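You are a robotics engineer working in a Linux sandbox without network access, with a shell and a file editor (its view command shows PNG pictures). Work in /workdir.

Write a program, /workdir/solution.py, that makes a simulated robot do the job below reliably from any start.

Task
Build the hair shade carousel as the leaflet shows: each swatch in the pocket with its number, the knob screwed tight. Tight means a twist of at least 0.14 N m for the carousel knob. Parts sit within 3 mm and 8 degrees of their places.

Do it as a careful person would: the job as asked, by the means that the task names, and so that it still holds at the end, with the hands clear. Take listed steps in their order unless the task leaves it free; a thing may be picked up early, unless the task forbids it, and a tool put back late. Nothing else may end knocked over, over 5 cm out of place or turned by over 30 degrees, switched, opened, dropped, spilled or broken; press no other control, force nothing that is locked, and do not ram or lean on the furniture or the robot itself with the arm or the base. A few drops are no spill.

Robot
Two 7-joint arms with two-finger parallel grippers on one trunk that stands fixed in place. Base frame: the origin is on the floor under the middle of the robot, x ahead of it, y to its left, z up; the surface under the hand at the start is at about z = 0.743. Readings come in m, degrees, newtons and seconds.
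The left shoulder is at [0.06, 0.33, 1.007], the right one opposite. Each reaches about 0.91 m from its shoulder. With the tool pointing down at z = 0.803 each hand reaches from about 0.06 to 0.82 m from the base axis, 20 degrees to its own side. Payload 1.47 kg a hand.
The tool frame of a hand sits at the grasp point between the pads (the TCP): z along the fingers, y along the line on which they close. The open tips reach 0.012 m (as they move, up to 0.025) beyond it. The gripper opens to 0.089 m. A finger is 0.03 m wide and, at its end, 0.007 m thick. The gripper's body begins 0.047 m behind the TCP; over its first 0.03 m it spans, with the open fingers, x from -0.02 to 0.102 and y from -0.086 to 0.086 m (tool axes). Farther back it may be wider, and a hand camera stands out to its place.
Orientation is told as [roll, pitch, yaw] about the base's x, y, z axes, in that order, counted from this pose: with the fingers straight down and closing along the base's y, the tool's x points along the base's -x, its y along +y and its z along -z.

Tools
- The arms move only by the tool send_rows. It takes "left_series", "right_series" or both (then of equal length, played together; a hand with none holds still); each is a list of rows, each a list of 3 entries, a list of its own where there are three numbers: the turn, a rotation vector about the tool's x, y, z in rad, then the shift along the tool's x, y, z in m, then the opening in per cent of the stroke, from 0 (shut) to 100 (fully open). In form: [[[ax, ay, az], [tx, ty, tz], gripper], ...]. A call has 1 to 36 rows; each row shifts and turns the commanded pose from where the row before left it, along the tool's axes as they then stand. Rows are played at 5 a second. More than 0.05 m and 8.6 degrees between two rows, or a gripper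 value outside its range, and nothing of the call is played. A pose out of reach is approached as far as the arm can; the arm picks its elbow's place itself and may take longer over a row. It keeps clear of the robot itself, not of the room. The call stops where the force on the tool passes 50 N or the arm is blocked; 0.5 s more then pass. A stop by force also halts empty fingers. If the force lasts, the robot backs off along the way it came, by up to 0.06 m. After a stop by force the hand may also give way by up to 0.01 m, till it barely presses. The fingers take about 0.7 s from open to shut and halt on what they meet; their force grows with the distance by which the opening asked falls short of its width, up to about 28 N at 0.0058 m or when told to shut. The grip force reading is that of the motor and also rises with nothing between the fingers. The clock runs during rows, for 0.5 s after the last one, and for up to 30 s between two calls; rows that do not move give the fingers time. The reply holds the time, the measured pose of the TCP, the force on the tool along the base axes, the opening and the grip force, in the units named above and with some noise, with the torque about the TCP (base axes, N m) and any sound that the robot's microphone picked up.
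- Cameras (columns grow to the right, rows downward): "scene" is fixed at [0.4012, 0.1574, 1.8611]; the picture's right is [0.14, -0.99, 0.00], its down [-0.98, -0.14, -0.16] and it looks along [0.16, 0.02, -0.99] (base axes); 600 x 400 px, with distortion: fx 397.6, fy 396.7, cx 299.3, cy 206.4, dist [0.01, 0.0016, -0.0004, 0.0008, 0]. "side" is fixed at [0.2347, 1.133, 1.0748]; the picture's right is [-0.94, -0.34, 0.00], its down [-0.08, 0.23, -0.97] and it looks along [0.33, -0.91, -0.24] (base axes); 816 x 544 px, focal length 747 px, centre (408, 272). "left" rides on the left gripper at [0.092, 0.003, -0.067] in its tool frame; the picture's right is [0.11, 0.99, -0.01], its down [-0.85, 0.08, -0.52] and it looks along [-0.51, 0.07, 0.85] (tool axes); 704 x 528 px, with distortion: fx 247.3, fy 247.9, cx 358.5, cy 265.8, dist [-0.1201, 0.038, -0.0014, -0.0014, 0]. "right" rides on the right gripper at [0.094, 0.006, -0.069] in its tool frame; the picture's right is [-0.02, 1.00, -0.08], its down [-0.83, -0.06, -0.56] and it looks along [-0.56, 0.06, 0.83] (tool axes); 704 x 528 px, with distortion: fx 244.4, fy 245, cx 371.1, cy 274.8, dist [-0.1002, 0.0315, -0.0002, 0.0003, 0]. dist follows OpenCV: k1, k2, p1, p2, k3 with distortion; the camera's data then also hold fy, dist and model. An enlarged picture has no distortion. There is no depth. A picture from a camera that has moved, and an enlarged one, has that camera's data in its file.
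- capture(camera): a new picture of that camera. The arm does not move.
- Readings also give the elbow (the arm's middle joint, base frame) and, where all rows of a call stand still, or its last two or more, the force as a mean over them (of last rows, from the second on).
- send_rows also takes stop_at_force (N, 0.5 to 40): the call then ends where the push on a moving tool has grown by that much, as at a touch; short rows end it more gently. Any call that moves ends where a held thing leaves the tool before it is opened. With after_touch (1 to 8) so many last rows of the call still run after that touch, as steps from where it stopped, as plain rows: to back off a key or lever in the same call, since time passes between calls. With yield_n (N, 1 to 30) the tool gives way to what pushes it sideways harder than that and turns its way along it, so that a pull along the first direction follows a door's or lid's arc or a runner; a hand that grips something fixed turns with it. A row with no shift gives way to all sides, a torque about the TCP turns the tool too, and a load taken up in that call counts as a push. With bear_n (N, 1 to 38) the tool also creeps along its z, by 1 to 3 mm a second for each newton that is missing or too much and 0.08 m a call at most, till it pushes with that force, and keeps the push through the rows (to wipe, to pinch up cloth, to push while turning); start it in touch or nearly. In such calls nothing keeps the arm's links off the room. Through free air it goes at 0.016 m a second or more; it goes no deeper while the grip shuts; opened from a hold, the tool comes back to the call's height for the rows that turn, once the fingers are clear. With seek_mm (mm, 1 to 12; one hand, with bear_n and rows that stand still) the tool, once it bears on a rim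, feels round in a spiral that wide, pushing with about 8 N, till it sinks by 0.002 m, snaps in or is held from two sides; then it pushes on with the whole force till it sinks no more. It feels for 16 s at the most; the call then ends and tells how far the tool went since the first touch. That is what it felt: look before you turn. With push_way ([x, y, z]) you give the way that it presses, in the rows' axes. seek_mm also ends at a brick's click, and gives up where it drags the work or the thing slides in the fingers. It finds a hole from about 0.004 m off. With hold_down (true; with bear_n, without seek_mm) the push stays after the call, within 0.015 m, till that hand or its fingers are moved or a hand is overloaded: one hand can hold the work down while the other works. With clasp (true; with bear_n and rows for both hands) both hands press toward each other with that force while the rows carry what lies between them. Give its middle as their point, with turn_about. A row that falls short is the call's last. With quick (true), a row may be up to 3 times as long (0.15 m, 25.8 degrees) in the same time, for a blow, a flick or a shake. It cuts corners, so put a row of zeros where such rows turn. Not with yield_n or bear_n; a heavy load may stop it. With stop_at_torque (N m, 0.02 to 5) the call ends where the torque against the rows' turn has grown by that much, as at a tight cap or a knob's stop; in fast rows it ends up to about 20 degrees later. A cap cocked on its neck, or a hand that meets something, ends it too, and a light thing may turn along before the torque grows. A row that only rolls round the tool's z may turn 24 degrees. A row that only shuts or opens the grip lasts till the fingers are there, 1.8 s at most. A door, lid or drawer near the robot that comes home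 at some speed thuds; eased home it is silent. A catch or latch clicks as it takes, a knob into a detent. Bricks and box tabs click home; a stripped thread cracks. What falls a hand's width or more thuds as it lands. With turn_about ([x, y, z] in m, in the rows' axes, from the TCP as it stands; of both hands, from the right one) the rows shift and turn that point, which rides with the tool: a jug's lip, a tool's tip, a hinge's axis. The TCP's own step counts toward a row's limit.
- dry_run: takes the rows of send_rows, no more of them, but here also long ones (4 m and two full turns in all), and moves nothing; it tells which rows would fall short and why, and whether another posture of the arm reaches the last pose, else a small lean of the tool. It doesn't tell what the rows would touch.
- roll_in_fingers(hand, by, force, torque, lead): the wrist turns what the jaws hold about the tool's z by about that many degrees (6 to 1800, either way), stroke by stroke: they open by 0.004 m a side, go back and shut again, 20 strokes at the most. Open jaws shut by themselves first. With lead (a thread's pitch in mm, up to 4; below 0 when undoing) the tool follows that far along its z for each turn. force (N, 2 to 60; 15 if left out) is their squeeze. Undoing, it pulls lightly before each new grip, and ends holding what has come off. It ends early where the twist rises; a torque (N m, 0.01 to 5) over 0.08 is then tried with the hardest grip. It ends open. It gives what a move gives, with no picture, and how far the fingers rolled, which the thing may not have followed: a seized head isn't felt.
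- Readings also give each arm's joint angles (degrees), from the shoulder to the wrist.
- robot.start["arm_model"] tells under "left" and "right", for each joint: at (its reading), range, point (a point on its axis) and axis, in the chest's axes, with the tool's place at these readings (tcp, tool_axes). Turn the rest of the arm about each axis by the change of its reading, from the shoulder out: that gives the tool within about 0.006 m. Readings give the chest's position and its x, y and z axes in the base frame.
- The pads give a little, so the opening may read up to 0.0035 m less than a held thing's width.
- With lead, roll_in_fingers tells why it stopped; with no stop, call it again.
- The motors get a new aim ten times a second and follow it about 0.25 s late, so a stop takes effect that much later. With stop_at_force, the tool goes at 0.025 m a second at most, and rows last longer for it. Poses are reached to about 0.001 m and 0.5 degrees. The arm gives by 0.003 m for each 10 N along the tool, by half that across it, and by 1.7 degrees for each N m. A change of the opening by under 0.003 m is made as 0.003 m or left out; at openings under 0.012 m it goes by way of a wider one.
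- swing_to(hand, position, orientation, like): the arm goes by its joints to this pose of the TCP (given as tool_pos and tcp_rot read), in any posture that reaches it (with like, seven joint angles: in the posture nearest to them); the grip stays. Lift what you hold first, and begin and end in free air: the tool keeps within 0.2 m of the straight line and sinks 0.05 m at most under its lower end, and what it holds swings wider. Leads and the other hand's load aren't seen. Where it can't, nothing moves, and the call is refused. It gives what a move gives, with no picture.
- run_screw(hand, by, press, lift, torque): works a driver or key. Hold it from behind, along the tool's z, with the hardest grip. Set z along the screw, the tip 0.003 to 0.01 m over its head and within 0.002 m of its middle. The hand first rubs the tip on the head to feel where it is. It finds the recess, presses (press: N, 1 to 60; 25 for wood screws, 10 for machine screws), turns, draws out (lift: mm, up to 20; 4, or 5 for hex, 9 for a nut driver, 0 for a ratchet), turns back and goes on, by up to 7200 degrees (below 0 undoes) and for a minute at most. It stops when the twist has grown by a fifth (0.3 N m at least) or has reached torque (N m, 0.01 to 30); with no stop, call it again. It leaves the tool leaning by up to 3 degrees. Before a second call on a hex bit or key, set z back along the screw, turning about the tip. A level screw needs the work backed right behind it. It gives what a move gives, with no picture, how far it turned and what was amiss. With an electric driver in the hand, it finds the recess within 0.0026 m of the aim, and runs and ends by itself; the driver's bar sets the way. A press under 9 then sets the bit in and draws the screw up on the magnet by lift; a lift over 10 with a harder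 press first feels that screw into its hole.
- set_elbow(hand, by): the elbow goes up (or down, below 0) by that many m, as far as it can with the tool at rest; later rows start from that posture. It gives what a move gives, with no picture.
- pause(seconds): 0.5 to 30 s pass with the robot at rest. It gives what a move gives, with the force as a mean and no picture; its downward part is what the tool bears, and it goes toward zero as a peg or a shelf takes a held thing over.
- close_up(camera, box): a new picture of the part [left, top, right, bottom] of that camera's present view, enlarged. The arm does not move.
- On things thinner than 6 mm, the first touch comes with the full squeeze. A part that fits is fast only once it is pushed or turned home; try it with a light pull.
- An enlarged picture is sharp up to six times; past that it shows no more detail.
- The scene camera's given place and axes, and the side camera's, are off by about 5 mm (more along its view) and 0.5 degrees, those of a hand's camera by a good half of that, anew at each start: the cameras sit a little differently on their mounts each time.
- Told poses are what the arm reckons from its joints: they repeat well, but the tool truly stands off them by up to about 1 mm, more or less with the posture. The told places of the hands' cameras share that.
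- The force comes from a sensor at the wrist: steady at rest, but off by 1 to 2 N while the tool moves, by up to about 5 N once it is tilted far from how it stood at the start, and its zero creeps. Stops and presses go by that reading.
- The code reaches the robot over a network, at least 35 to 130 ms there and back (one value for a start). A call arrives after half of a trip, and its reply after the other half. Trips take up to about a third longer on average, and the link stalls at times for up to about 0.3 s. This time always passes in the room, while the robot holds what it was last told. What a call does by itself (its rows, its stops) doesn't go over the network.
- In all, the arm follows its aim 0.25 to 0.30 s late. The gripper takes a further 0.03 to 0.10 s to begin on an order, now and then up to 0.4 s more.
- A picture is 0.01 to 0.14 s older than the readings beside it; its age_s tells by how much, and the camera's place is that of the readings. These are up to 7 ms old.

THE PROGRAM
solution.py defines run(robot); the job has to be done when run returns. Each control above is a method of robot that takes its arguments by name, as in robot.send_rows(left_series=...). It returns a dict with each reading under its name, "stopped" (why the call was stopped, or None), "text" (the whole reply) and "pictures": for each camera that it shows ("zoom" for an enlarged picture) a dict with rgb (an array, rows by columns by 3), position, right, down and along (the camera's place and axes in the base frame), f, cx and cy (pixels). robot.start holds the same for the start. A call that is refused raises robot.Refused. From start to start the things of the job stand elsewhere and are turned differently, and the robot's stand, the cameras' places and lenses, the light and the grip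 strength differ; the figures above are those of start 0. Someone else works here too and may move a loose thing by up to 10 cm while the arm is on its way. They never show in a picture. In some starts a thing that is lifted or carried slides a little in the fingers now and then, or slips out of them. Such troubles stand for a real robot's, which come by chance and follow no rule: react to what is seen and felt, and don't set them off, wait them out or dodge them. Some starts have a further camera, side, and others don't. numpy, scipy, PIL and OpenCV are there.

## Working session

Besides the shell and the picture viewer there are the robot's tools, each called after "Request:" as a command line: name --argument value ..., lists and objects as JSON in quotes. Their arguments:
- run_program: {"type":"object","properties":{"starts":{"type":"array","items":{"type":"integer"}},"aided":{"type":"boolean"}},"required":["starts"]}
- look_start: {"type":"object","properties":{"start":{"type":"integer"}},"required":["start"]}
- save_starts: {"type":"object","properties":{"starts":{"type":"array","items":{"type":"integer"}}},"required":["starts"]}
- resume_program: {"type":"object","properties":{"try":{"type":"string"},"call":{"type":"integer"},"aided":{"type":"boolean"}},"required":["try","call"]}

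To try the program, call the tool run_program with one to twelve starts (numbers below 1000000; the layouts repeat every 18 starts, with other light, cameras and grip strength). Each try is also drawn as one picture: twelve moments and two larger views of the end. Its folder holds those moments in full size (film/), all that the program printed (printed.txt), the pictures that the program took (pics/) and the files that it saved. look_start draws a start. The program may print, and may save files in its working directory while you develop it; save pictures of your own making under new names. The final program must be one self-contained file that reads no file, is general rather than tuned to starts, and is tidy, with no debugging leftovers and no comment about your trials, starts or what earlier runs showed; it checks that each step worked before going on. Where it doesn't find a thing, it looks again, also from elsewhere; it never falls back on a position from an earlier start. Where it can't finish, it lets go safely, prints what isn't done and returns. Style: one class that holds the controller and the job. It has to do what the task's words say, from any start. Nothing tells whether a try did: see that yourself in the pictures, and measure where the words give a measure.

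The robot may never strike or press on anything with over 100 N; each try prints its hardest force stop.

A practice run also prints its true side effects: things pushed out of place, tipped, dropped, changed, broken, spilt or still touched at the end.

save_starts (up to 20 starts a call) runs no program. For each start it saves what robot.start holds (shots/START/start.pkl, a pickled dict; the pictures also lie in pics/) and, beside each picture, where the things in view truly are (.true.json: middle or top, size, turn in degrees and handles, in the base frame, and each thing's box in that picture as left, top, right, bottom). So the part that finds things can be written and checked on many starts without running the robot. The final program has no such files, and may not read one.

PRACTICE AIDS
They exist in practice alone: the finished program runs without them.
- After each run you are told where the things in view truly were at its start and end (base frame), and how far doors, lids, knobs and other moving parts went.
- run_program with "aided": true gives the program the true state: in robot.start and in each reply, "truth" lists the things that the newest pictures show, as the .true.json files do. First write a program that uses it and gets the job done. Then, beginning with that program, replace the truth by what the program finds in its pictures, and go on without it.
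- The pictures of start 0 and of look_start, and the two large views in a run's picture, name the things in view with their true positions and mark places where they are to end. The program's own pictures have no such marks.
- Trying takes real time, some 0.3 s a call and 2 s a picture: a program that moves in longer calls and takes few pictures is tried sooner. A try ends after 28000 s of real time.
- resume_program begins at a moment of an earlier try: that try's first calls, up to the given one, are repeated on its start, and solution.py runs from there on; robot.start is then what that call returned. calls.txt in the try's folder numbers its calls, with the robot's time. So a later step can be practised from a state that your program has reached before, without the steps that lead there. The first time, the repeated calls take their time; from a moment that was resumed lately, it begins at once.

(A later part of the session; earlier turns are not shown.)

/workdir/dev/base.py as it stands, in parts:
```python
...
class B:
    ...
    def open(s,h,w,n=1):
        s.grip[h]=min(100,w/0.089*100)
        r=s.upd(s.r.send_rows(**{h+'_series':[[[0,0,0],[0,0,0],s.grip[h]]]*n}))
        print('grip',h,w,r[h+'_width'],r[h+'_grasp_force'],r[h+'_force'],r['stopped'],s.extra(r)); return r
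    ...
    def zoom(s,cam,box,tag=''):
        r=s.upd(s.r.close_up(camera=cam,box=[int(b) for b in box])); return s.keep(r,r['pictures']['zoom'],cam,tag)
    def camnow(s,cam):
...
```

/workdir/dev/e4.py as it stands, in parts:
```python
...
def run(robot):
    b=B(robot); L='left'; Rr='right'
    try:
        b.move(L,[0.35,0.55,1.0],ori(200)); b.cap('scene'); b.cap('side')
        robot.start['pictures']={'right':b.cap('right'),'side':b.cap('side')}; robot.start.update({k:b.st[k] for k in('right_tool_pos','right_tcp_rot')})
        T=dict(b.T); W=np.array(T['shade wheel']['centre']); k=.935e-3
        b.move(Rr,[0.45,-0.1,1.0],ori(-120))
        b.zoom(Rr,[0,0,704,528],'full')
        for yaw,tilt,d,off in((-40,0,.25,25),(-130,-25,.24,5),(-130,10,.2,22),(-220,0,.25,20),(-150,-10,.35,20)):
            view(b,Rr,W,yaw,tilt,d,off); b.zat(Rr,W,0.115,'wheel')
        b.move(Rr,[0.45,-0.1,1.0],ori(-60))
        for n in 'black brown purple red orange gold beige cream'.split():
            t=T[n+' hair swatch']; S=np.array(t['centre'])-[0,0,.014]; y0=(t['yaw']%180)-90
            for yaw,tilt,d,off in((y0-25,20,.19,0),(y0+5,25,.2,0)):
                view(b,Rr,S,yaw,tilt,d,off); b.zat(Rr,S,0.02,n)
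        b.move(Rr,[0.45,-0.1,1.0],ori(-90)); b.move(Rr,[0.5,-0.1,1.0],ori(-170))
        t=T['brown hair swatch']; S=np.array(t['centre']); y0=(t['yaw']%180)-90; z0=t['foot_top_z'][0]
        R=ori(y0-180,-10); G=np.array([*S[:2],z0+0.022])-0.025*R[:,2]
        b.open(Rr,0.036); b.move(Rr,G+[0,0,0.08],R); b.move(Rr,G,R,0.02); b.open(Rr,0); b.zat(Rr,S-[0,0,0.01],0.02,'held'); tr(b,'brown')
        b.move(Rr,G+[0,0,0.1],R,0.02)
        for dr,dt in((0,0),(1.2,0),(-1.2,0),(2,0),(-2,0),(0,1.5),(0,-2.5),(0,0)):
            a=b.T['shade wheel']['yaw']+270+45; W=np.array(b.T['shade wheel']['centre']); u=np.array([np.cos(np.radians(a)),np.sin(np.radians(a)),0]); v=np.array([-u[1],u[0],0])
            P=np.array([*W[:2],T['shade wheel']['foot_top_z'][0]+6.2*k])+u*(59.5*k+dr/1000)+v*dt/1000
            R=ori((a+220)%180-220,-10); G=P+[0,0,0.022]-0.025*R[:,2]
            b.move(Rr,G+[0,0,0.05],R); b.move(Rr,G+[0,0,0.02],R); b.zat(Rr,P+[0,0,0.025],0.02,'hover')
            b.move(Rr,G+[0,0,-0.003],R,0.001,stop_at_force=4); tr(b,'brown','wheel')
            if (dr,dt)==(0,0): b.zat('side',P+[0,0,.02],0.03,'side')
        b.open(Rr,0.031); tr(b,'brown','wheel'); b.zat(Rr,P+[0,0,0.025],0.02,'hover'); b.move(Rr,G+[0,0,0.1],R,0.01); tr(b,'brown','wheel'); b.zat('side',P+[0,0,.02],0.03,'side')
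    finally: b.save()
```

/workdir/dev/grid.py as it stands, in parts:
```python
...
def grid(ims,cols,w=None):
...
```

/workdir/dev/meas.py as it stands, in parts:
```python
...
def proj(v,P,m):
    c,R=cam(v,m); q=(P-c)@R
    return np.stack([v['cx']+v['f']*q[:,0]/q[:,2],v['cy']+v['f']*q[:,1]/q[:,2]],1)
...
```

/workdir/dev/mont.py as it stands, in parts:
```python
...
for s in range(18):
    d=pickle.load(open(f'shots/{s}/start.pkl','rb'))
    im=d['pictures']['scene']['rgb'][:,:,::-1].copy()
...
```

View /workdir/v/b.png

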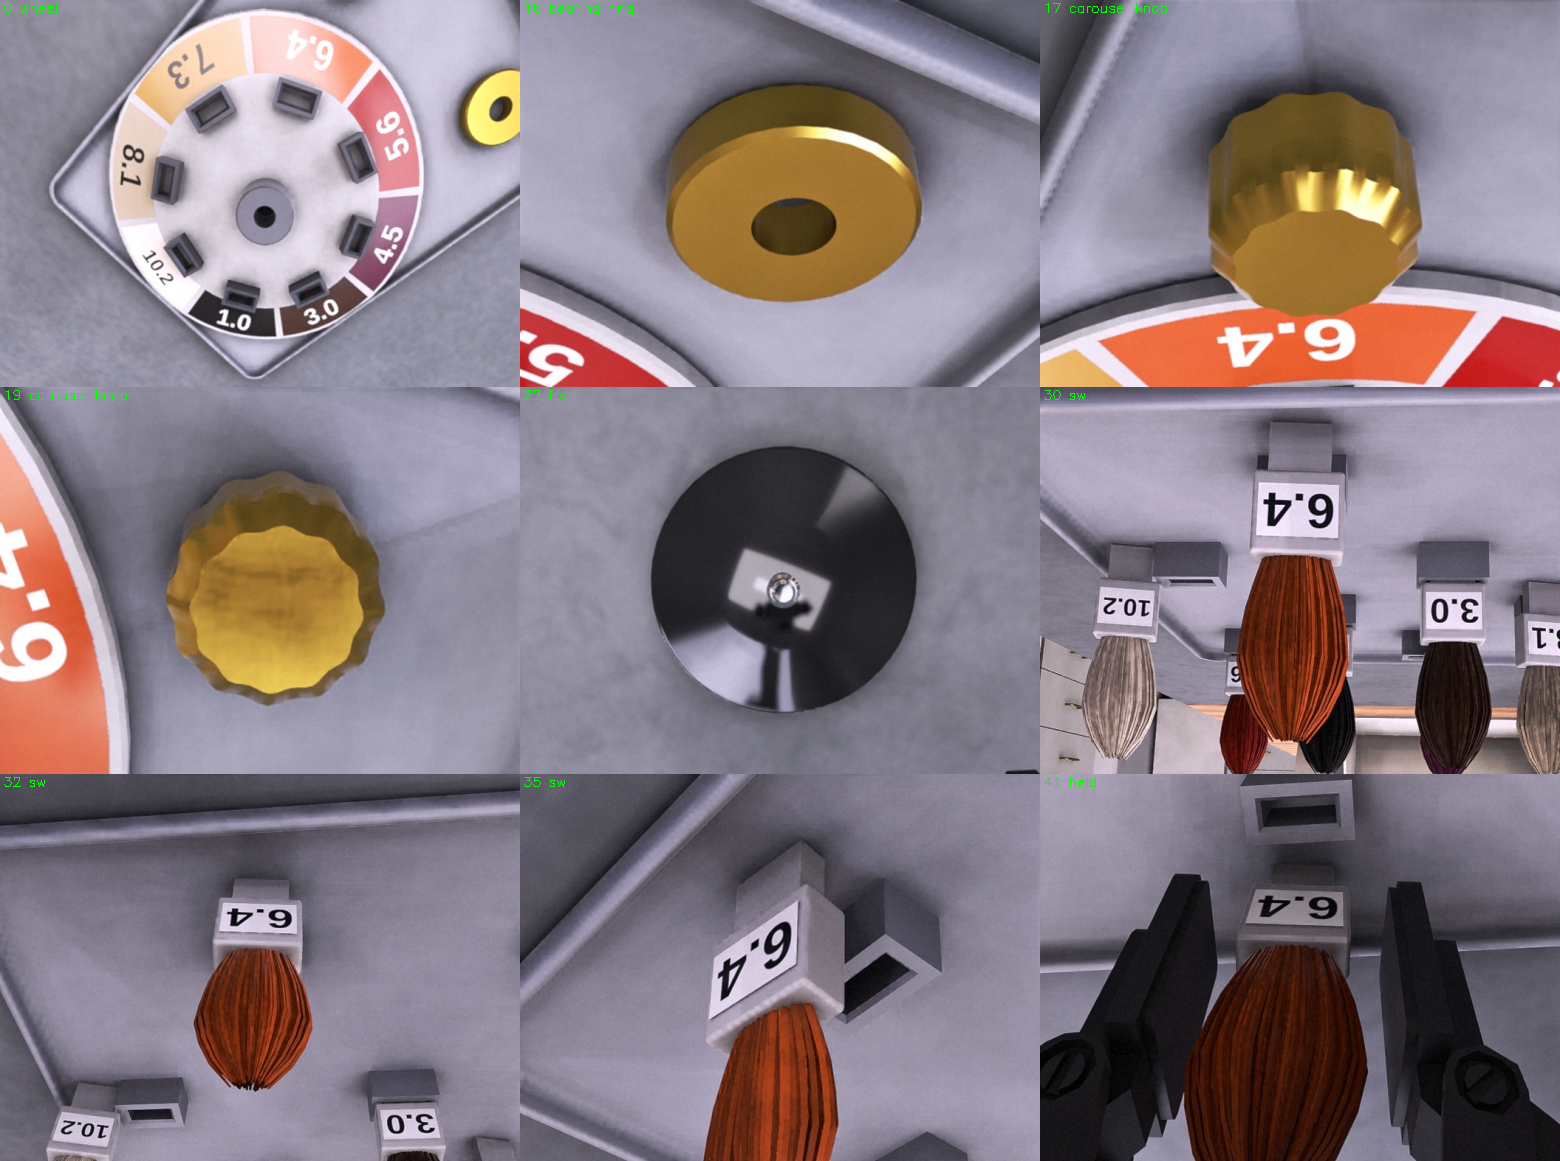

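View /workdir/v/a.png

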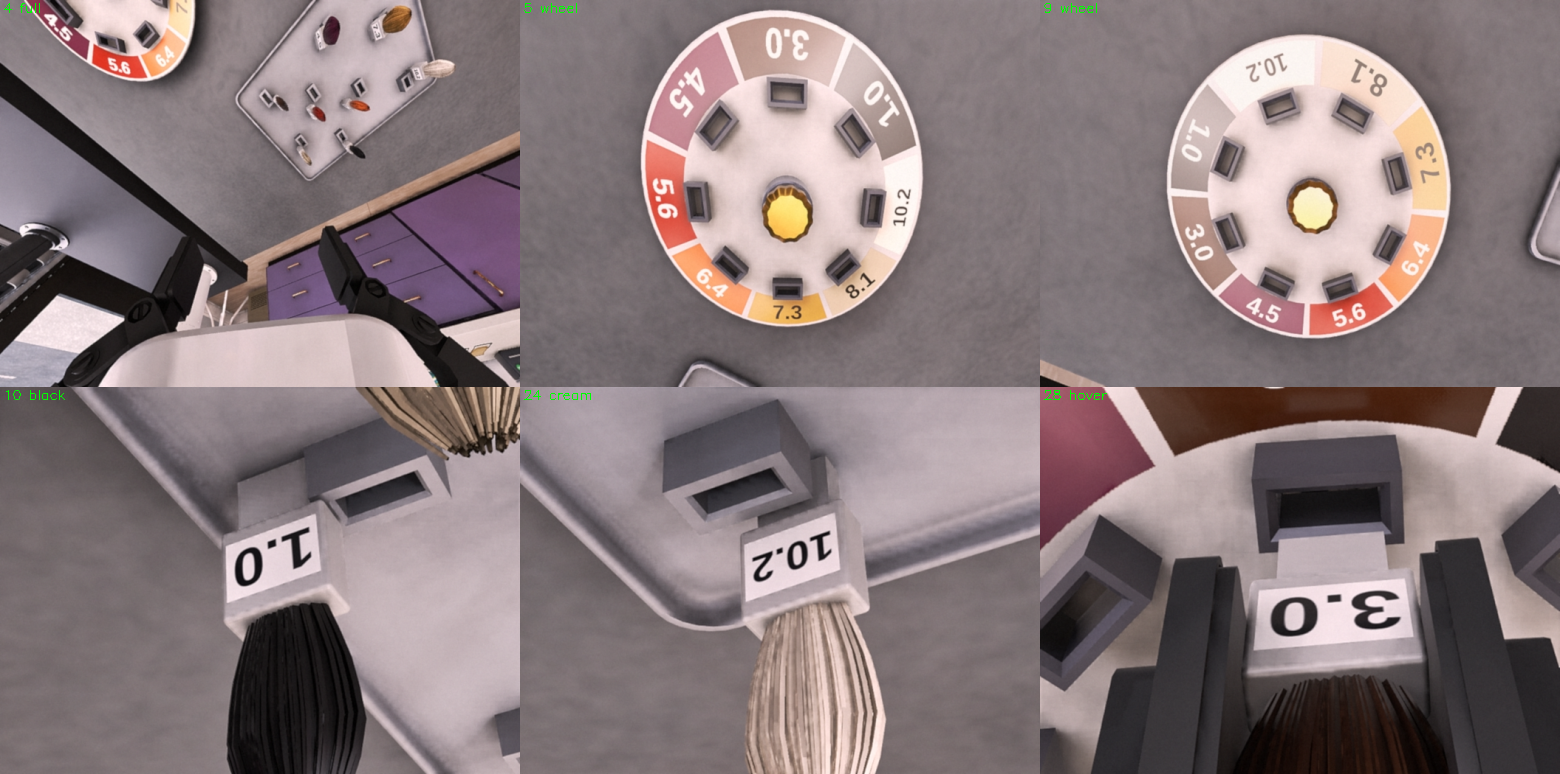

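```bash
cd /workdir && python3 - <<'E'
import pickle,cv2,numpy as np,sys,json
sys.path.insert(0,'dev'); from grid import grid; from base import proj
ims=[]
for s in range(18):
    st=pickle.load(open(f'shots/{s}/start.pkl','rb')); c=st['pictures']['scene']
    X,Y=np.meshgrid(np.arange(1.05,.1,-.004),np.arange(.95,-.65,-.004),indexing='ij')
    uv=proj(c,np.stack([X,Y,0*X+.745],-1).reshape(-1,3)).reshape(*X.shape,2).astype(np.float32)
    im=cv2.remap(c['rgb'][:,:,::-1],uv[...,0],uv[...,1],1); cv2.putText(im,str(s),(3,14),0,.5,(0,255,0),1)
    for y in(.33,-.33): cv2.circle(im,(int((.95-y)/.004),int((1.05-.06)/.004)),int(.62/.004),(255,255,0),1)
    ims.append(im)
cv2.imwrite('v/a.png',grid(ims,4))
print({k:(v if k!='rgb' else v.shape) for k,v in st['pictures']['left'].items()}); print([k for k in st]); print(st['arm_model']['left'])
E
```

```text
{'position': array([0.3263, 0.2075, 1.0862]), 'right': array([0.0051, 0.9975, 0.0708]), 'down': array([ 0.8726, -0.0391,  0.4868]), 'along': array([ 0.4884,  0.0593, -0.8706]), 'f': 267.3, 'cx': 355.6, 'cy': 264.1, 'fy': 267.3, 'dist': array([-0.1403,  0.0399, -0.0008,  0.0011,  0.    ]), 'model': 'radial', 'age_s': 0.036, 'rgb': (528, 704, 3)}
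['stopped', 'text', 'time', 'left_tool_pos', 'left_tcp_rot', 'left_force', 'left_moment', 'left_width', 'left_grasp_force', 'left_joint angles', 'left_elbow', 'right_tool_pos', 'right_tcp_rot', 'right_force', 'right_moment', 'right_width', 'right_grasp_force', 'right_joint angles', 'right_elbow', 'chest position', 'chest axes', 'pictures', 'arm_model']
{'at': [71.39, -28.66, -42.99, 127.18, -19.75, 75.48, -142.73], 'range': [[-175.0, 175.0], [-116.0, 118.0], [-175.0, 175.0], [-3.0, 181.0], [-175.0, 175.0], [-95.0, 178.0], [-175.0, 175.0]], 'point': [[0.06, 0.33, 0.0], [0.06, 0.33, 0.0], [0.0152, 0.4632, 0.2571], [0.0598, 0.4427, 0.2755], [0.3542, 0.2517, 0.2603], [0.3542, 0.2517, 0.2603], [0.4147, 0.2057, 0.1633]], 'axis': [[0.0, 0.0, -1.0], [0.9477, 0.319, 0.0], [0.153, -0.4545, -0.8775], [0.5023, 0.8005, -0.327], [-0.7706, 0.586, 0.2507], [0.6054, 0.796, 0.0001], [0.0, -0.0002, 1.0]], 'slides': [False, False, False, False, False, False, False], 'tcp': [0.4147, 0.2058, 0.0135], 'tool_axes': [[-1.0, -0.0003, 0.0], [-0.0003, 1.0, 0.0002], [0.0, 0.0002, -1.0]]}
```

View /workdir/v/a.png

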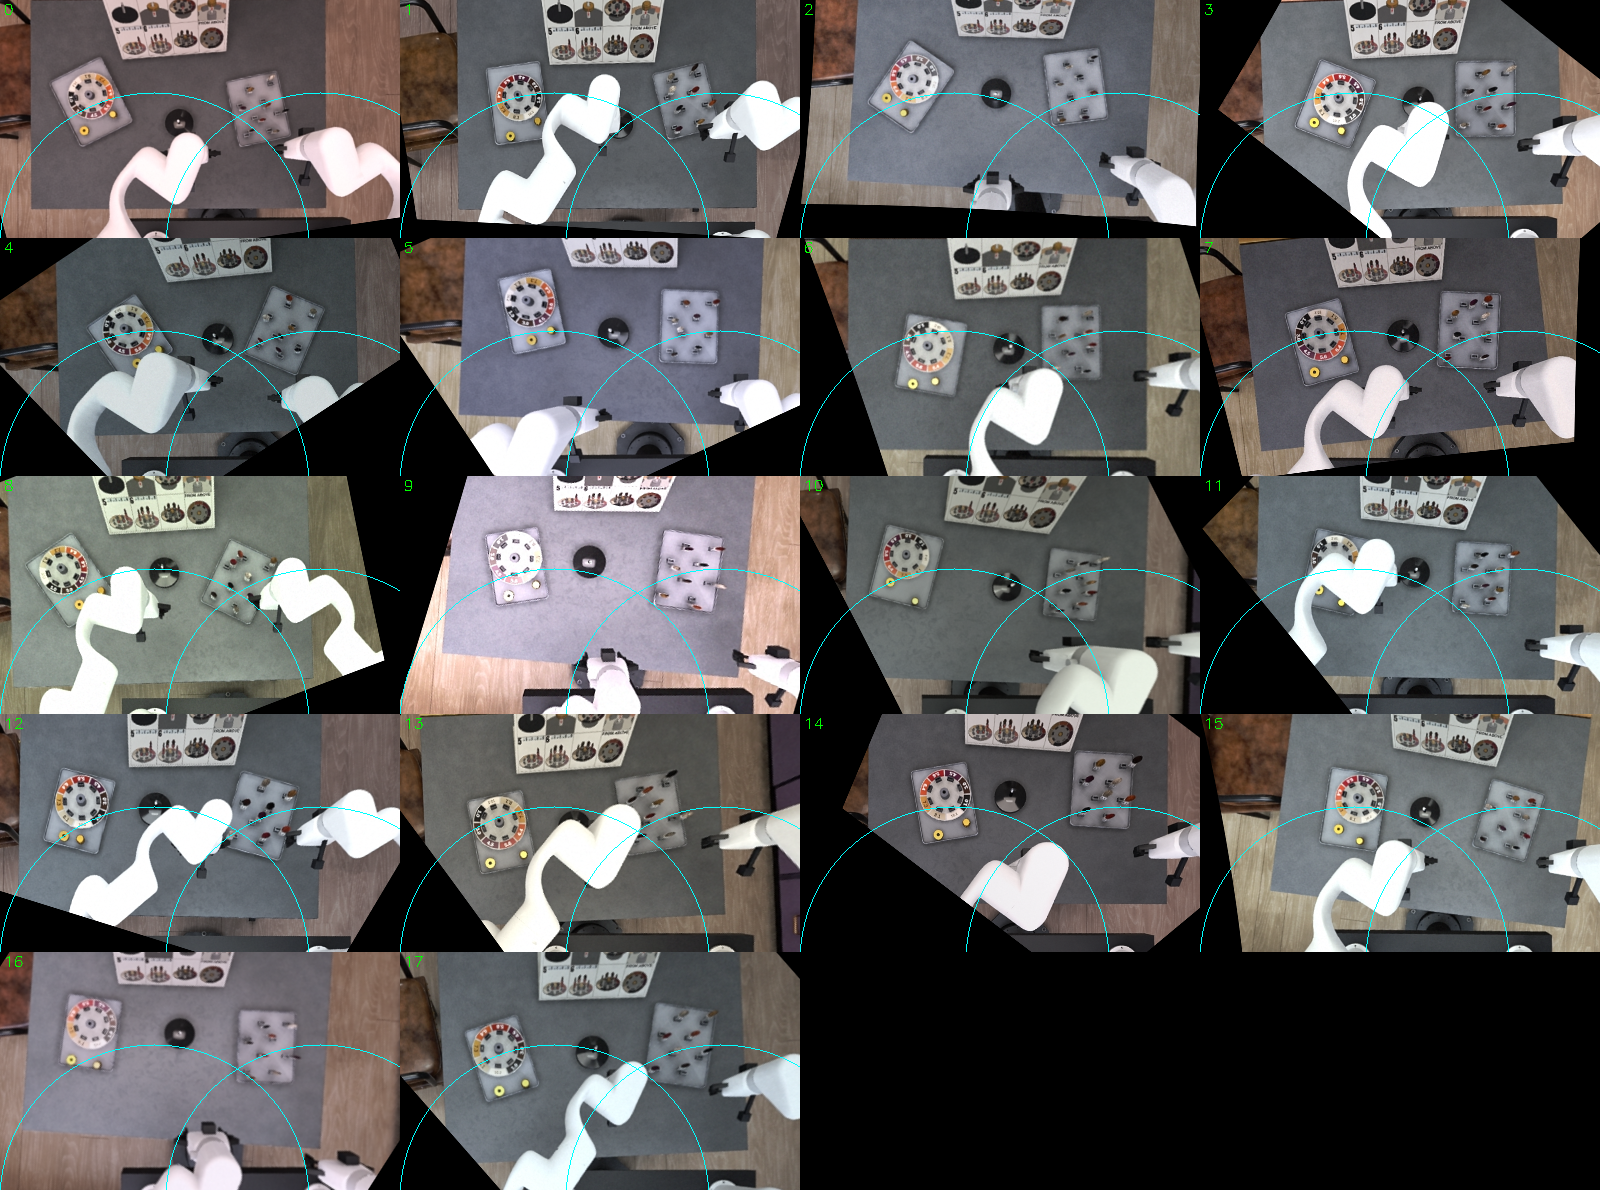

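```bash
mkdir -p /workdir/src && cd /workdir/src && cat > 0_head.py <<'E'
"""Builds the hair shade carousel: ring, wheel and knob on the post, then the eight swatches.

Poses are 4 x 4 matrices, lengths are in metres and angles in degrees. The parts are described in
model units (about a millimetre; their true length is measured on the wheel), with the origin in
the middle of the underside and z up. A swatch's labels face along its x and -x.
"""
from itertools import product
from types import SimpleNamespace

import cv2
import numpy as np
from numpy.lib.stride_tricks import sliding_window_view
from numpy.linalg import inv, norm
from scipy import ndimage
from scipy.optimize import linear_sum_assignment
from scipy.spatial.transform import Rotation

HANDS = ("left", "right")
SHOULDER = {"left": np.array([0.06, 0.33, 1.007]), "right": np.array([0.06, -0.33, 1.007])}
PARKED = {"left": (0.28, 0.64, 1.05), "right": (0.28, -0.64, 1.05)}
STROKE = 0.089
MAX_SPIN = 150
WORK_AREA = ((0.22, 0.90), (-0.55, 0.85))
ROUGH_TABLE_HEIGHT = 0.743
TRAY_FLOOR = 0.0045

# The gripper as boxes (low corner, high corner) in its tool frame. A finger's y counts from the
# face of its pad.
FINGER_BOXES = (
    ((-0.016, 0, -0.015), (0.016, 0.007, 0.025)),
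    ((-0.008, 0, -0.015), (0.008, 0.0145, 0.017)),
    ((-0.015, 0, -0.034), (0.015, 0.0175, -0.015)),
    ((-0.0095, 0, -0.034), (0.0095, 0.025, -0.024)),
    ((-0.0095, 0, -0.042), (0.0095, 0.036, -0.034)),
    ((-0.0095, 0, -0.060), (0.0095, 0.052, -0.042)),
)
BODY_BOXES = (
    ((-0.026, -0.052, -0.077), (0.026, 0.052, -0.049)),
    ((-0.045, -0.060, -0.250), (0.045, 0.060, -0.070)),
    ((0.045, -0.030, -0.110), (0.106, 0.030, -0.055)),
)

# The swatches in the order of the leaflet.
SHADES = ("1.0", "3.0", "4.5", "5.6", "6.4", "7.3", "8.1", "10.2")

# Round parts as (radius, height) from the underside to the top.
PROFILES = {
    "foot": ((61.0, 0), (61.7, 1), (61.7, 11), (61.3, 11.8), (20, 24)),
    "post": ((5.96, 24), (5.96, 67)),
    "stud": ((4.09, 67), (4.09, 79.4), (2.9, 80.6)),
    "ring": ((17.3, 0), (18.26, 1), (18.26, 9.3), (17.3, 10.3)),
    "disc": ((100, 0), (100, 6.2)),
    "hub": ((17.0, 6.2), (17.0, 32.8), (15.8, 34)),
    "knob": ((13, 0), (15.5, 3), (15.5, 17.5), (14.3, 20.5), (11.8, 22)),
}
ROUND_PARTS = {"foot": ("foot", "post", "stud"), "ring": ("ring",), "wheel": ("disc", "hub"),
               "knob": ("knob",)}
BORE_RADIUS = 6.25
POST_TOP = 80.6
SEAT_HEIGHT = {"ring": 24, "wheel": 34, "knob": 69}
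DISC_TOP = 6.2
POCKET_RADIUS = 59.52
POCKET_BOX = ((-7.1, -11.97, 0), (7.1, 11.97, 13.6))
SWATCH_BOXES = (
    ((-2.7, -8.0, 0), (2.7, 8.0, 14.7)),
    ((-4.7, -11.35, 14.7), (4.7, 11.35, 35.55)),
    ((-3.5, -10.5, 35.55), (3.5, 10.5, 50)),
    ((-4.2, -12.8, 50), (4.2, 12.8, 70)),
    ((-3.0, -9.0, 70), (3.0, 9.0, 82)),
)
LABEL_CENTRE = (4.95, 0, 25)
LABEL_HALF_SIZE = (10.0, 7.04)

# The printed numbers: (size, baseline) where they differ from the usual, and the outline of each
# character in tenths of a model unit, ink on the right-hand side.
TYPESETTING = {"4.5": (1, -4.17), "10.2": (0.718, -3.02)}
USUAL_TYPESETTING = (1, -4.33)
E
cat ../dev/glyphs.txt >> 0_head.py
cat > 7_shapes.py <<'E'

    # ------------------------------------------------------------------ shapes
    # An edge sample is a row of point, tangent and contrast: 1 where the picture is brighter on
    # the tangent's left, -1 where it is darker and 0 where it may be either.

    def edges(self, name, eye):
        """The edges that a part shows to an eye, both in the part's own frame."""
        if name in SHADES:
            side = self.frame(turn=(0, 0, 0 if eye[0] > 0 else 180))
            label = side @ self.print_frame(LABEL_CENTRE)
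            wide, high = LABEL_HALF_SIZE
            border = np.array([(-wide, -high), (wide, -high), (wide, high), (-wide, high)])
            found = [self.moved_edges(label, self.loop(points, 1.0))
                     for points in self.lettering(name) + [border]]
            found += [self.box_outline(box, eye, 0) for box in SWATCH_BOXES[:2]]
        elif name == "wheel":
            found = [self.round_outline("hub", eye, -1), self.arc(BORE_RADIUS, 34, 24, -1)]
            border = self.line((72.14, -1.96, DISC_TOP), (96.62, -2.67, DISC_TOP), 6, -1)
            sector = np.vstack([
                self.arc(96.62, DISC_TOP, 10, -1, 19), self.arc(72.14, DISC_TOP, 8, 1, 19),
                self.moved_edges(self.frame(turn=(0, 0, 22.5)), border * (1, 1, 1, 1, 1, 1, -1)),
                self.moved_edges(self.frame(turn=(0, 0, -22.5)), border * (1, -1, 1, 1, -1, 1, 1))])
            for index in range(8):
                pocket = self.pocket_frame(index, 1)
                outline = self.box_outline(POCKET_BOX, self.apply(inv(pocket), eye), -1)
                found += [self.moved_edges(self.frame(turn=(0, 0, 45 * index)), sector),
                          self.moved_edges(pocket, outline)]
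        elif name == "foot":
            found = [self.round_outline("foot", eye, -1), self.flanks(5.96, 36, 66, eye, 0),
                     self.flanks(4.09, 69, 79, eye, 0), self.arc(2.9, POST_TOP, 10, 0)]
        else:
            found = [self.round_outline(name, eye, 0)]
            if name == "ring":
                found.append(self.arc(BORE_RADIUS, 10.3, 24, 0))
        return np.vstack(found)

    def round_outline(self, profile, eye, contrast):
        """The silhouette of a convex turned shape."""
        corners = np.array(PROFILES[profile], float)
        closed = np.vstack([(0, corners[0, 1]), corners, (0, corners[-1, 1])])
        steps = np.diff(closed, axis=0)
        widest = corners[corners[:, 0] == corners[:, 0].max()]
        found = [self.flanks(widest[0, 0], widest[0, 1], widest[-1, 1], eye, contrast)]
        for (radius, height), before, after in zip(corners, steps, steps[1:]):
            circle = self.arc(radius, height, int(40 + radius), contrast)
            out = circle[:, :2] @ eye[:2] / radius - radius
            below, above = (step[1] * out - step[0] * (eye[2] - height) > 0
                            for step in (before, after))
            circle[below, 6] *= -1
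            found.append(circle[below != above])
        return np.vstack(found)

    def flanks(self, radius, low, high, eye, contrast):
        """The two straight sides of a cylinder's silhouette."""
        distance = norm(eye[:2])
        if distance < radius + 0.15 * abs(eye[2]):
            return np.empty((0, 7))
        count = int(np.clip((high - low) * distance / norm(eye) / 1.5, 2, 8))
        found = []
        for side in (1, -1):
            angle = np.arctan2(eye[1], eye[0]) + side * np.arccos(radius / distance)
            x, y = radius * np.cos(angle), radius * np.sin(angle)
            found.append(self.line((x, y, low), (x, y, high), count, side * contrast))
        return np.vstack(found)

    def box_outline(self, box, eye, contrast):
        """The silhouette of a box."""
        (x0, y0, low), (x1, y1, high) = box
        corners = [(x0, y0), (x1, y0), (x1, y1), (x0, y1)]
        shown = [eye[1] < y0, eye[0] > x1, eye[1] > y1, eye[0] < x0]
        found = []
        for side, (start, end) in enumerate(zip(corners, corners[1:] + corners[:1])):
            sign = contrast if shown[side] else -contrast
            count = 7 if side % 2 else 4
            if shown[side] != (eye[2] < low):
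                found.append(self.line((*start, low), (*end, low), count, sign))
            if shown[side] != (eye[2] > high):
                found.append(self.line((*start, high), (*end, high), count, -sign))
            if shown[side] != shown[side - 1] and norm(eye[:2]) > 0.4 * abs(eye[2]):
                found.append(self.line((*start, low), (*start, high), 4, -sign))
        return np.vstack(found)

    @staticmethod
    def lettering(shade):
        """The outlines of a number, about the middle of its label."""
        size, baseline = TYPESETTING.get(shade, USUAL_TYPESETTING)
        advances = [3.565 if character == "." else 7.13 for character in shade]
        left = -0.235 - size * sum(advances) / 2
        outlines = []
        for character, advance in zip(shade, advances):
            for contour in GLYPHS[character].split("|"):
                points = np.array([pair.split(",") for pair in contour.split()], float) / 10
                outlines.append(0.995 * ((points - (0, 0.3)) * size + (left, baseline)))
            left += advance * size
        return outlines

    def print_frame(self, centre):
        """The frame of upright print that faces along x: x to its right and y up."""
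        return self.frame(centre, (0, 0, 90)) @ self.frame(turn=(90, 0, 0))

    def pocket_frame(self, index, unit):
        """Where a seated swatch stands, in the wheel's frame."""
        place = np.array([POCKET_RADIUS, 0, DISC_TOP]) * unit
        return self.frame(turn=(0, 0, 45 * index)) @ self.frame(place)

    def part_boxes(self, name, pose):
        """A part as boxes: (pose, low corner, high corner)."""
        if name in SHADES:
            return [(pose, *np.array(box) * self.unit) for box in SWATCH_BOXES]
        boxes = []
        for profile in ROUND_PARTS[name]:
            corners = np.array(PROFILES[profile]) * self.unit
            radius = corners[:, 0].max()
            heights = corners[corners[:, 0] > 0.7 * radius, 1]
            long, short = 0.96 * radius, 0.26 * radius
            boxes += [(pose @ self.frame(turn=(0, 0, turn)), np.array([-long, -short, heights[0]]),
                       np.array([long, short, heights[-1]])) for turn in range(0, 180, 30)]
        if name == "wheel":
            boxes += [(pose @ self.pocket_frame(index, self.unit),
                       *np.array(POCKET_BOX) * self.unit) for index in range(8)]
        return boxes

    def gripper_boxes(self, tool, width):
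        """The gripper as boxes; its fingers draw back as they open."""
        boxes = [(tool, *np.array(box)) for box in BODY_BOXES]
        for turn in (0, 180):
            finger = (tool @ self.frame(turn=(0, 0, turn))
                      @ self.frame((0, width / 2, self.tip_length(width) - 0.025)))
            boxes += [(finger, *np.array(box)) for box in FINGER_BOXES]
        return boxes

    @staticmethod
    def tip_length(width):
        """How far the fingertips reach beyond the TCP at an opening."""
        return np.sqrt(0.055 ** 2 - ((width - 0.018) / 2) ** 2) - 0.030

    def box_points(self, boxes, spacing=np.inf):
        """Points that fill the boxes; by default only their corners."""
        points = [np.empty((0, 3))]
        for pose, low, high in boxes:
            axes = [np.linspace(a, b, 2 + int((b - a) / spacing)) for a, b in zip(low, high)]
            points.append(self.apply(pose, np.stack(np.meshgrid(*axes), -1).reshape(-1, 3)))
        return np.vstack(points)

    def hidden(self, points, eye, boxes):
        """Which of the points one of the boxes hides from the eye."""
        covered = np.zeros(len(points), bool)
        skin = 0.002 / norm(eye - points, axis=1)
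        for pose, low, high in boxes:
            start = self.apply(inv(pose), points)
            way = self.apply(inv(pose), eye) - start + 1e-12
            ends = np.stack([(low + 0.0002 - start) / way, (high - 0.0002 - start) / way])
            enters, leaves = ends.min(0).max(1), ends.max(0).min(1)
            covered |= (leaves > np.maximum(enters, skin)) & (leaves < 1)
        return covered

    # ------------------------------------------------------------------ geometry

    @staticmethod
    def line(start, end, count, contrast):
        start, way = np.array(start, float), np.subtract(end, start)
        points = start + np.linspace(0.14, 0.86, count)[:, None] * way
        return np.hstack([points, np.tile([*way / norm(way), contrast], (count, 1))])

    @staticmethod
    def arc(radius, height, count, contrast, half_angle=180):
        angle = np.radians(half_angle) * ((2 * np.arange(count) + 1) / count - 1)
        cos, sin, one = np.cos(angle), np.sin(angle), np.ones(count)
        return np.stack([radius * cos, radius * sin, height * one, -sin, cos, 0 * one,
                         contrast * one], 1)

    @staticmethod
    def loop(corners, spacing):
        """Edge samples round a flat outline that is brighter on its left, without its corners."""
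        closed = np.vstack([corners, corners[:1]])
        run = np.r_[0, np.cumsum(norm(np.diff(closed, axis=0), axis=1))]
        stations = np.arange(spacing / 2, run[-1], spacing)
        before, points, after = (
            np.stack([np.interp((stations + shift) % run[-1], run, axis) for axis in closed.T], 1)
            for shift in (-0.4, 0, 0.4))
        chord = norm(after - before, axis=1)[:, None]
        samples = np.hstack([points, 0 * chord, (after - before) / chord, 0 * chord, chord / chord])
        return samples[chord[:, 0] > 0.76]

    def moved_edges(self, pose, edges):
        return np.hstack([self.apply(pose, edges[:, :3]), edges[:, 3:6] @ pose[:3, :3].T,
                          edges[:, 6:]])

    @staticmethod
    def frame(shift=(0, 0, 0), turn=(0, 0, 0)):
        pose = np.eye(4)
        pose[:3, :3] = cv2.Rodrigues(np.radians(np.array(turn, float)))[0]
        pose[:3, 3] = shift
        return pose

    @staticmethod
    def apply(pose, points):
        return np.asarray(points) @ pose[:3, :3].T + pose[:3, 3]

    @staticmethod
    def turn_of(pose):
        return Rotation.from_matrix(pose[:3, :3]).as_rotvec(degrees=True)

    @staticmethod
    def turn_between(first, second):
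        """The shortest turn that takes one direction to another."""
        axis = np.cross(first, second)
        return axis / (norm(axis) + 1e-12) * np.degrees(np.arctan2(norm(axis), first @ second))

    @staticmethod
    def bearing(vector):
        return np.degrees(np.arctan2(vector[1], vector[0]))

    def raised(self, pose, height):
        return self.frame((0, 0, height)) @ pose


def run(robot):
    CarouselBuilder(robot).build()
E
cat > 6_measure.py <<'E'

    # ------------------------------------------------------------------ pictures

    def picture(self, camera, point, radius):
        """An enlarged picture that takes in a ball round the point."""
        lens = self.lens[camera]
        pose = self.tool(camera) @ lens.pose if camera in HANDS else lens.pose
        x, y, depth = self.apply(inv(pose), point)
        ray = np.array([x, y]) / max(depth, 0.01)
        squeeze = 1 + lens.barrel * min(ray @ ray, 1.0)
        spread = radius / max(depth, 0.01) * np.sqrt(1 + ray @ ray) * squeeze
        half = lens.size / 2 * np.clip(2 * lens.f * spread / lens.size[1], 1 / 6, 1)
        middle = np.clip(lens.centre + lens.f * ray * squeeze, half, lens.size - half)
        box = [int(round(value)) for value in (*middle - half, *middle + half)]
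        reply = self.call("close_up", camera=camera, box=box)
        return self.view_of(camera, reply["pictures"]["zoom"])

    def view_of(self, camera, data):
        pose = np.eye(4)
        pose[:3] = np.stack([data[key] for key in ("right", "down", "along", "position")], 1)
        pose[:3, :3] = Rotation.from_matrix(pose[:3, :3]).as_matrix()
        gripper = []
        if camera in HANDS:
            gripper = self.gripper_boxes(self.tool(camera), self.state[f"{camera}_width"])
        return SimpleNamespace(
            camera=camera, pose=pose, f=data["f"], centre=np.array([data["cx"], data["cy"]]) - 0.5,
            size=np.array(data["rgb"].shape[1::-1]), barrel=data.get("dist", [0])[0],
            image=cv2.GaussianBlur(data["rgb"].astype(np.float32), (0, 0), 0.8), gripper=gripper)

    def eye(self, view):
        """The camera's pose, with the measured error of its mount taken out."""
        return view.pose @ self.mount.get(view.camera, np.eye(4))

    def project(self, view, points, eye=None):
        seen = self.apply(inv(self.eye(view) if eye is None else eye), points)
        return view.centre + view.f * seen[..., :2] / np.maximum(seen[..., 2:], 1e-3)

    def pixel_size(self, view, point):
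        return max(self.apply(inv(view.pose), point)[2], 0.02) / view.f

    @staticmethod
    def in_picture(view, pixels):
        return ((pixels > 3) & (pixels < view.size - 4)).all(-1)

    @staticmethod
    def sample(image, pixels):
        grid = pixels.reshape(-1, pixels.shape[-2], 2).astype(np.float32)
        values = [cv2.remap(image, grid[row:row + 30000], None, cv2.INTER_LINEAR,
                            borderMode=cv2.BORDER_REPLICATE) for row in range(0, len(grid), 30000)]
        return np.concatenate(values).reshape(pixels.shape[:-1] + image.shape[2:])

    @staticmethod
    def level_grid(x_range, y_range, height, spacing):
        x, y = np.meshgrid(np.arange(*x_range, spacing), np.arange(*y_range, spacing),
                           indexing="ij")
        return np.stack([x, y, np.full_like(x, height)], -1)

    @staticmethod
    def peaks(scores, apart, count):
        """The indices of the highest local maxima, the best first."""
        found = np.argwhere((scores == ndimage.maximum_filter(scores, apart)) & (scores > 0))
        return [tuple(index) for index in found[np.argsort(-scores[tuple(found.T)])[:count]]]

    @staticmethod
    def brassiness(image):
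        """How yellow each pixel is against the picture's prevailing grey."""
        red, green, blue = np.moveaxis(image / (np.median(image, (0, 1)) + 1), -1, 0)
        yellow = np.minimum(red, green)
        return (150 * np.clip((yellow - blue) / (yellow + 0.15), 0, 0.45)).astype(np.float32)

    # ------------------------------------------------------------------ measuring

    def visible_edges(self, name, pose, view):
        """The edge samples of a part that neither the gripper nor a known part hides."""
        eye = self.eye(view)[:3, 3]
        edges = self.edges(name, self.apply(inv(pose), eye) / self.unit)
        edges[:, :3] *= self.unit
        boxes = view.gripper + self.part_boxes(name, pose)
        for other, place in self.where.items():
            if other != name and norm(place[:3, 3] - pose[:3, 3]) < 0.2:
                boxes += self.part_boxes(other, place)
        return edges[~self.hidden(self.apply(pose, edges[:, :3]), eye, boxes)]

    def edge_pixels(self, view, edges):
        """Where edge samples lie in the picture, and the direction to their left."""
        pixels = self.project(view, edges[:, :3])
        along = self.project(view, edges[:, :3] + 1e-4 * edges[:, 3:6]) - pixels
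        return pixels, along[:, ::-1] * (1, -1) / (norm(along, axis=1)[:, None] + 1e-12)

    def gradients(self, name, view, blur):
        """The direction of the picture's slope, shortened where the slope is faint."""
        plain = self.brassiness(view.image) if name in ("ring", "knob") else view.image.mean(2)
        blur = max(blur, 0.6)
        slope = np.stack(np.gradient(cv2.GaussianBlur(plain, (0, 0), blur))[::-1], -1)
        return slope / (norm(slope, axis=2, keepdims=True) + np.float32(3 / blur))

    def match_outline(self, name, pose, view, slopes, shifts):
        """How well the part's outline suits the picture at each of the shifts from a pose."""
        edges = self.moved_edges(pose, self.visible_edges(name, pose, view))
        edges = edges[::1 + len(edges) // 170]
        if len(edges) < 12:
            return np.zeros(shifts.shape[:-1])
        left = self.edge_pixels(view, edges)[1]
        scores = []
        for row in shifts:
            pixels = self.project(view, row[:, None] + edges[:, :3])
            agree = (self.sample(slopes, pixels) * left).sum(-1) * self.in_picture(view, pixels)
            scores.append(np.where(edges[:, 6] == 0, abs(agree), agree * edges[:, 6]).mean(1))
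        return np.array(scores)

    def nearest_edges(self, view, pixels, left, contrast, reach):
        """The offset from each pixel to the most likely edge across it, and whether it has one."""
        steps = np.arange(-reach - 2, reach + 2.01, 0.5)
        across = pixels[:, None] + steps[:, None] * left[:, None]
        along = left[:, None, ::-1] * (-1, 1)
        profile = sum(self.sample(view.image, across + side * along) for side in (-1.5, 0, 1.5)) / 3
        change = profile[:, 2:] - profile[:, :-2]
        strength = norm(change, axis=2) * (change.sum(2) * contrast[:, None] >= 0)
        before, here, after = strength[:, :-2], strength[:, 1:-1], strength[:, 2:]
        steps = steps[2:-2]
        merit = ((here >= before) & (here > after)) * here ** 0.7
        merit = merit * np.exp(-0.75 * (steps / reach) ** 2)
        best = np.arange(len(pixels)), merit.argmax(1)
        bend = np.minimum(before[best] - 2 * here[best] + after[best], -1e-6)
        offset = steps[best[1]] + 0.25 * (before[best] - after[best]) / bend
        found = (here[best] > 2.5) & (merit[best] > 0)
        return np.where(found, offset, 0), found

    def fit(self, name, guess, views, slack, reach=0.003, anchor=None):
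        """Fits a part's edges to pictures; returns its pose and the share of edges that agree.

        slack tells how far off the guess may be: three shifts and three turns in the anchor's
        frame. Seven further values free the parts' size and the camera's mount as well, and the
        fit then corrects these.
        """
        slack = np.r_[slack, np.zeros(13 - len(slack))]
        free = np.flatnonzero(slack)
        anchor = self.frame(self.middle(name, guess)) if anchor is None else anchor
        camera = views[0].camera
        unit, mount = self.unit, self.mount.get(camera, np.eye(4))

        def unpack(values):
            values = values * slack
            pose = anchor @ self.frame(values[:3], values[3:6]) @ inv(anchor) @ guess
            return pose, unit * (1 + values[6]), mount @ self.frame(values[7:10], values[10:])

        def misses(values, matches):
            pose, size, seat = unpack(values)
            return np.concatenate([
                ((self.project(view, self.apply(pose, points * size), view.pose @ seat) - pixels)
                 * left).sum(1) for view, points, pixels, left in matches])

        values = np.zeros(13)
        widest = reach / min(self.pixel_size(view, anchor[:3, 3]) for view in views)
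        for span in [*np.geomspace(max(widest, 3), 2, 6), 2]:
            pose = unpack(values)[0]
            matches, expected = [], 0
            for view in views:
                edges = self.visible_edges(name, pose, view)
                pixels, left = self.edge_pixels(view, self.moved_edges(pose, edges))
                shown = self.in_picture(view, pixels)
                if shown.any():
                    offset, found = self.nearest_edges(view, pixels, left, edges[:, 6], span)
                    found &= shown
                    expected += shown.sum()
                    matches.append((view, edges[found, :3] / self.unit,
                                    (pixels + offset[:, None] * left)[found], left[found]))
            if sum(len(match[1]) for match in matches) < 15:
                return guess, 0.0
            miss = misses(values, matches)
            slope = np.stack([1e3 * (misses(values + 1e-3 * np.eye(13)[index], matches) - miss)
                              for index in free], 1)
            step = np.zeros(len(free))
            for _ in range(8):
                weight = 4 / (1 + ((miss + slope @ step) / max(0.7, span / 3)) ** 2) ** 2
                step = -np.linalg.solve(slope.T * weight @ slope + np.eye(len(free)),
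                                        slope.T * weight @ miss + values[free])
            values[free] += step
            if slack[6:].any():
                self.unit, self.mount[camera] = unpack(values)[1:]
        return unpack(values)[0], (abs(miss + slope @ step) < 1.5).sum() / expected

    def middle(self, name, pose):
        """The point of a part that the cameras aim at."""
        height = {"foot": 12, "ring": 7, "wheel": 8, "knob": 12}.get(name, LABEL_CENTRE[2])
        return self.apply(pose, (0, 0, height * self.unit))

    # ------------------------------------------------------------------ reading numbers

    def number_templates(self):
        """The eight numbers as patterns of 27 x 19 samples, with zero mean and unit length."""
        patterns = []
        for shade in SHADES:
            sheet = np.ones((190, 270), np.float32)
            outlines = [np.round(points / 0.07 + (134.5, 94.5)).astype(np.int32)
                        for points in self.lettering(shade)]
            sheet = cv2.GaussianBlur(cv2.fillPoly(sheet, outlines, 0), (0, 0), 5)
            pattern = cv2.resize(sheet, (27, 19), interpolation=cv2.INTER_AREA).ravel()
            patterns.append((pattern - pattern.mean()) / norm(pattern - pattern.mean()))
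        return np.array(patterns)

    def read_print(self, view, grey, frames, size, play):
        """How like each number the print is in each frame, and where in the frame it fits best."""
        x, y = np.meshgrid(np.arange(-13 - play, 14 + play), np.arange(-9 - play, 10 + play))
        spacing = 0.7 * size * self.unit
        grid = np.stack([x, y, 0 * x], -1) * spacing
        patches = self.sample(grey, self.project(view, [self.apply(at, grid) for at in frames]))
        patches = ndimage.gaussian_filter(patches, (0, 0.6, 0.6))
        windows = sliding_window_view(patches, (19, 27), (1, 2)).reshape(len(frames), -1, 19 * 27)
        spread = (windows.std(2, keepdims=True) + 0.5) * np.sqrt(19 * 27)
        likeness = windows @ self.templates.T / spread
        row, column = np.divmod(likeness.argmax(1), 2 * play + 1)
        return likeness.max(1), np.stack([column - play, row - play, 0 * row], -1) * spacing

    def read_wheel(self, pose, view):
        """How like each number the print beside each pocket is, be it dark or light."""
        frames = [pose @ self.frame(turn=(0, 0, 45 * index))
                  @ self.frame(np.array([84.4, 0, DISC_TOP]) * self.unit, (0, 0, 90))
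                  for index in range(8)]
        grey = view.image.mean(2)
        return np.maximum(*(self.read_print(view, ink * grey, frames, 1.6, 2)[0]
                            for ink in (1, -1)))

    def reads_as(self, shade, pose, view):
        """Whether the label of a swatch at this pose shows the shade's number."""
        frames = [pose @ self.frame(turn=(0, 0, turn))
                  @ self.print_frame(np.array(LABEL_CENTRE) * self.unit) for turn in (0, 180)]
        likeness = self.read_print(view, view.image.min(2), frames, 1, 1)[0].max(0)
        return SHADES[likeness.argmax()] == shade and likeness.max() > 0.75

    def spot_labels(self, view, point, radius, attitudes):
        """Looks for labels about level with a point; returns the likeliest pose of each swatch."""
        grey, eye = view.image.min(2), self.eye(view)[:3, 3]
        grid = self.level_grid(*(point[:2, None] + (-radius, radius)), point[2], 0.7 * self.unit)
        pixels = self.project(view, grid)
        ink = cv2.morphologyEx(self.sample(grey, pixels), cv2.MORPH_BLACKHAT, np.ones((7, 7)))
        ink = cv2.GaussianBlur(ink ** 2 * self.in_picture(view, pixels), (0, 0), 7.5)
        label = self.print_frame(np.array(LABEL_CENTRE) * self.unit)
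        found = {}
        for index in self.peaks(ink, 9, 70):
            way = (eye - grid[index]) / norm(eye - grid[index])
            frames = [self.frame(grid[index]) @ attitude @ self.print_frame((0, 0, 0))
                      for attitude in attitudes if attitude[:3, 0] @ way > 0.15]
            if not frames:
                continue
            likeness, shifts = self.read_print(view, grey, frames, 1, 6)
            best = np.unravel_index(likeness.argmax(), likeness.shape)
            shade = SHADES[best[1]]
            if likeness[best] > found.get(shade, (0.62,))[0]:
                found[shade] = (likeness[best],
                                frames[best[0]] @ self.frame(shifts[best]) @ inv(label))
        return {shade: pose for shade, (_, pose) in found.items()}
E
cat > ../dev/off.py <<'E'
# offline harness: builds the class without a robot
import sys,pickle,glob,time,numpy as np,cv2
sys.path.insert(0,'/workdir/dev'); from grid import grid
np.set_printoptions(precision=2,suppress=True,linewidth=170)
src=''
for f in sorted(glob.glob('/workdir/src/*.py')):
    src+=open(f).read()
    if f.endswith('0_head.py') and not glob.glob('/workdir/src/1_*'): src+='\nclass CarouselBuilder:\n'
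exec(compile(src,'main','exec'))
def blank(k=1):
    b=CarouselBuilder.__new__(CarouselBuilder); b.unit=k/1000; b.mount={}; b.where={}; b.state={}; b.templates=b.number_templates(); b.table=.743; return b
def V(b,e): b.state=e['st']; return b.view_of(e['cam'],e['pic'])
NM=dict(zip('black brown purple red orange gold beige cream'.split(),SHADES))
def truth(T):
    o={}
    for t in T or []:
        n=t['name'].split(); n=NM.get(n[0]) or n[1]
        if n=='tray': continue
        o[n]=CarouselBuilder.frame([*t['centre'][:2],t['foot_top_z'][0]],(0,0,t['yaw']-90))
    return o
def draw(b,v,items):
    im=v.image[:,:,::-1].clip(0,255).astype(np.uint8).copy()
    for n,p in items:
        for u in b.project(v,b.apply(p,b.visible_edges(n,p,v)[:,:3])).clip(-999,2000): cv2.circle(im,(int(u[0]*16),int(u[1]*16)),20,(0,255,0),-1,cv2.LINE_AA,4)
    return im
def d(b,p,q): return f"{(p[:3,3]-q[:3,3])*1000} {b.turn_of(p@inv(q))}"
E
cat > ../dev/t1.py <<'E'
from off import *
for run,k,ids in(('005_start9',1.065,(0,2,4,6,8)),('006_start0',.9375,(5,6,7,8,9))):
    L=pickle.load(open(f'runs/{run}/log.pkl','rb')); b=blank(k*1.02); vs=[V(b,L[i]) for i in ids]; T=truth(L[ids[0]]['truth']); t=time.time()
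    p,q=b.fit('wheel',T['wheel'],vs,[.005]*3+[.3,.3,3,.03]+[.003]*3+[.4]*3,.008); print(d(b,p,T['wheel']),q,b.unit*1000,[(m[:3,3]*1000,b.turn_of(m)) for m in b.mount.values()],time.time()-t)
    b.where['wheel']=p
    for v in vs[:2]:
        g=v.image.mean(2); fr=[p@b.frame(turn=(0,0,45*i))@b.frame(np.array([84.4,0,6.2])*b.unit,(0,0,90)) for i in range(8)]
        S=np.arange(1.3,2,.04); R=[[b.read_print(v,g*(1 if i>4 else -1),fr[i:i+1],s,3) for s in S] for i in range(8)]
        for i in range(8):
            j=np.argmax([r[0][0,i] for r in R[i]]); print(round(S[j],2),round(R[i][j][0][0,i],2),R[i][j][1][0,i,:2]/b.unit,end='; ')
        print()
    ims=[]
    for i,e in enumerate(L):
        T=truth(e['truth']); n=e['tag'].split()[-1] if e['tag'] else ''
        if n in('ring','knob','foot') and e['pic']['f']<(1000 if n=='foot' else 9999):
            v=V(b,e); b.where={'wheel':p}
            if n!='foot': v.image=cv2.GaussianBlur(cv2.resize(v.image,None,fx=.5,fy=.5,interpolation=cv2.INTER_AREA),(0,0),.7); v.f/=2; v.centre=(v.centre-.5)/2; v.size=v.size//2
            P,q=b.fit(n,T[n],[v],[.003,.003,.003,.1,.1,0]); print(i,n,d(b,P,T[n]),round(q,2)); ims.append(draw(b,v,[(n,P)]))
        if n=='sw' or n in NM:
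            v=V(b,e); t=time.time(); c=b.middle('1.0',T[NM.get(n,'6.4')]); b.where={}
            F=b.spot_labels(v,c,.15,[b.frame(turn=(0,0,a)) for a in range(0,360,12)])
            for s,g in F.items():
                P,q=b.fit(s,g,[v],[.004,.004,.004,.3,.3,8],.0015); print(i,n,s,d(b,P,T[s]) if s in T else '',round(q,2),b.reads_as(s,P,v),round(time.time()-t,1))
                if i in(33,35) and s=='6.4': ims.append(draw(b,v,[(s,P)]))
    if ims: cv2.imwrite('v/a.png',grid(ims,4,400))
E
cd /workdir && python3 dev/t1.py
```

```text
Traceback (most recent call last):
  File "/workdir/dev/t1.py", line 3, in <module>
    L=pickle.load(open(f'runs/{run}/log.pkl','rb')); b=blank(k*1.02); vs=[V(b,L[i]) for i in ids]; T=truth(L[ids[0]]['truth']); t=time.time()
                                                                          ~^^^^^^^^
  File "/workdir/dev/off.py", line 12, in V
    def V(b,e): b.state=e['st']; return b.view_of(e['cam'],e['pic'])
                                        ~~~~~~~~~^^^^^^^^^^^^^^^^^^^
  File "main", line 134, in view_of
AttributeError: 'CarouselBuilder' object has no attribute 'tool'
```

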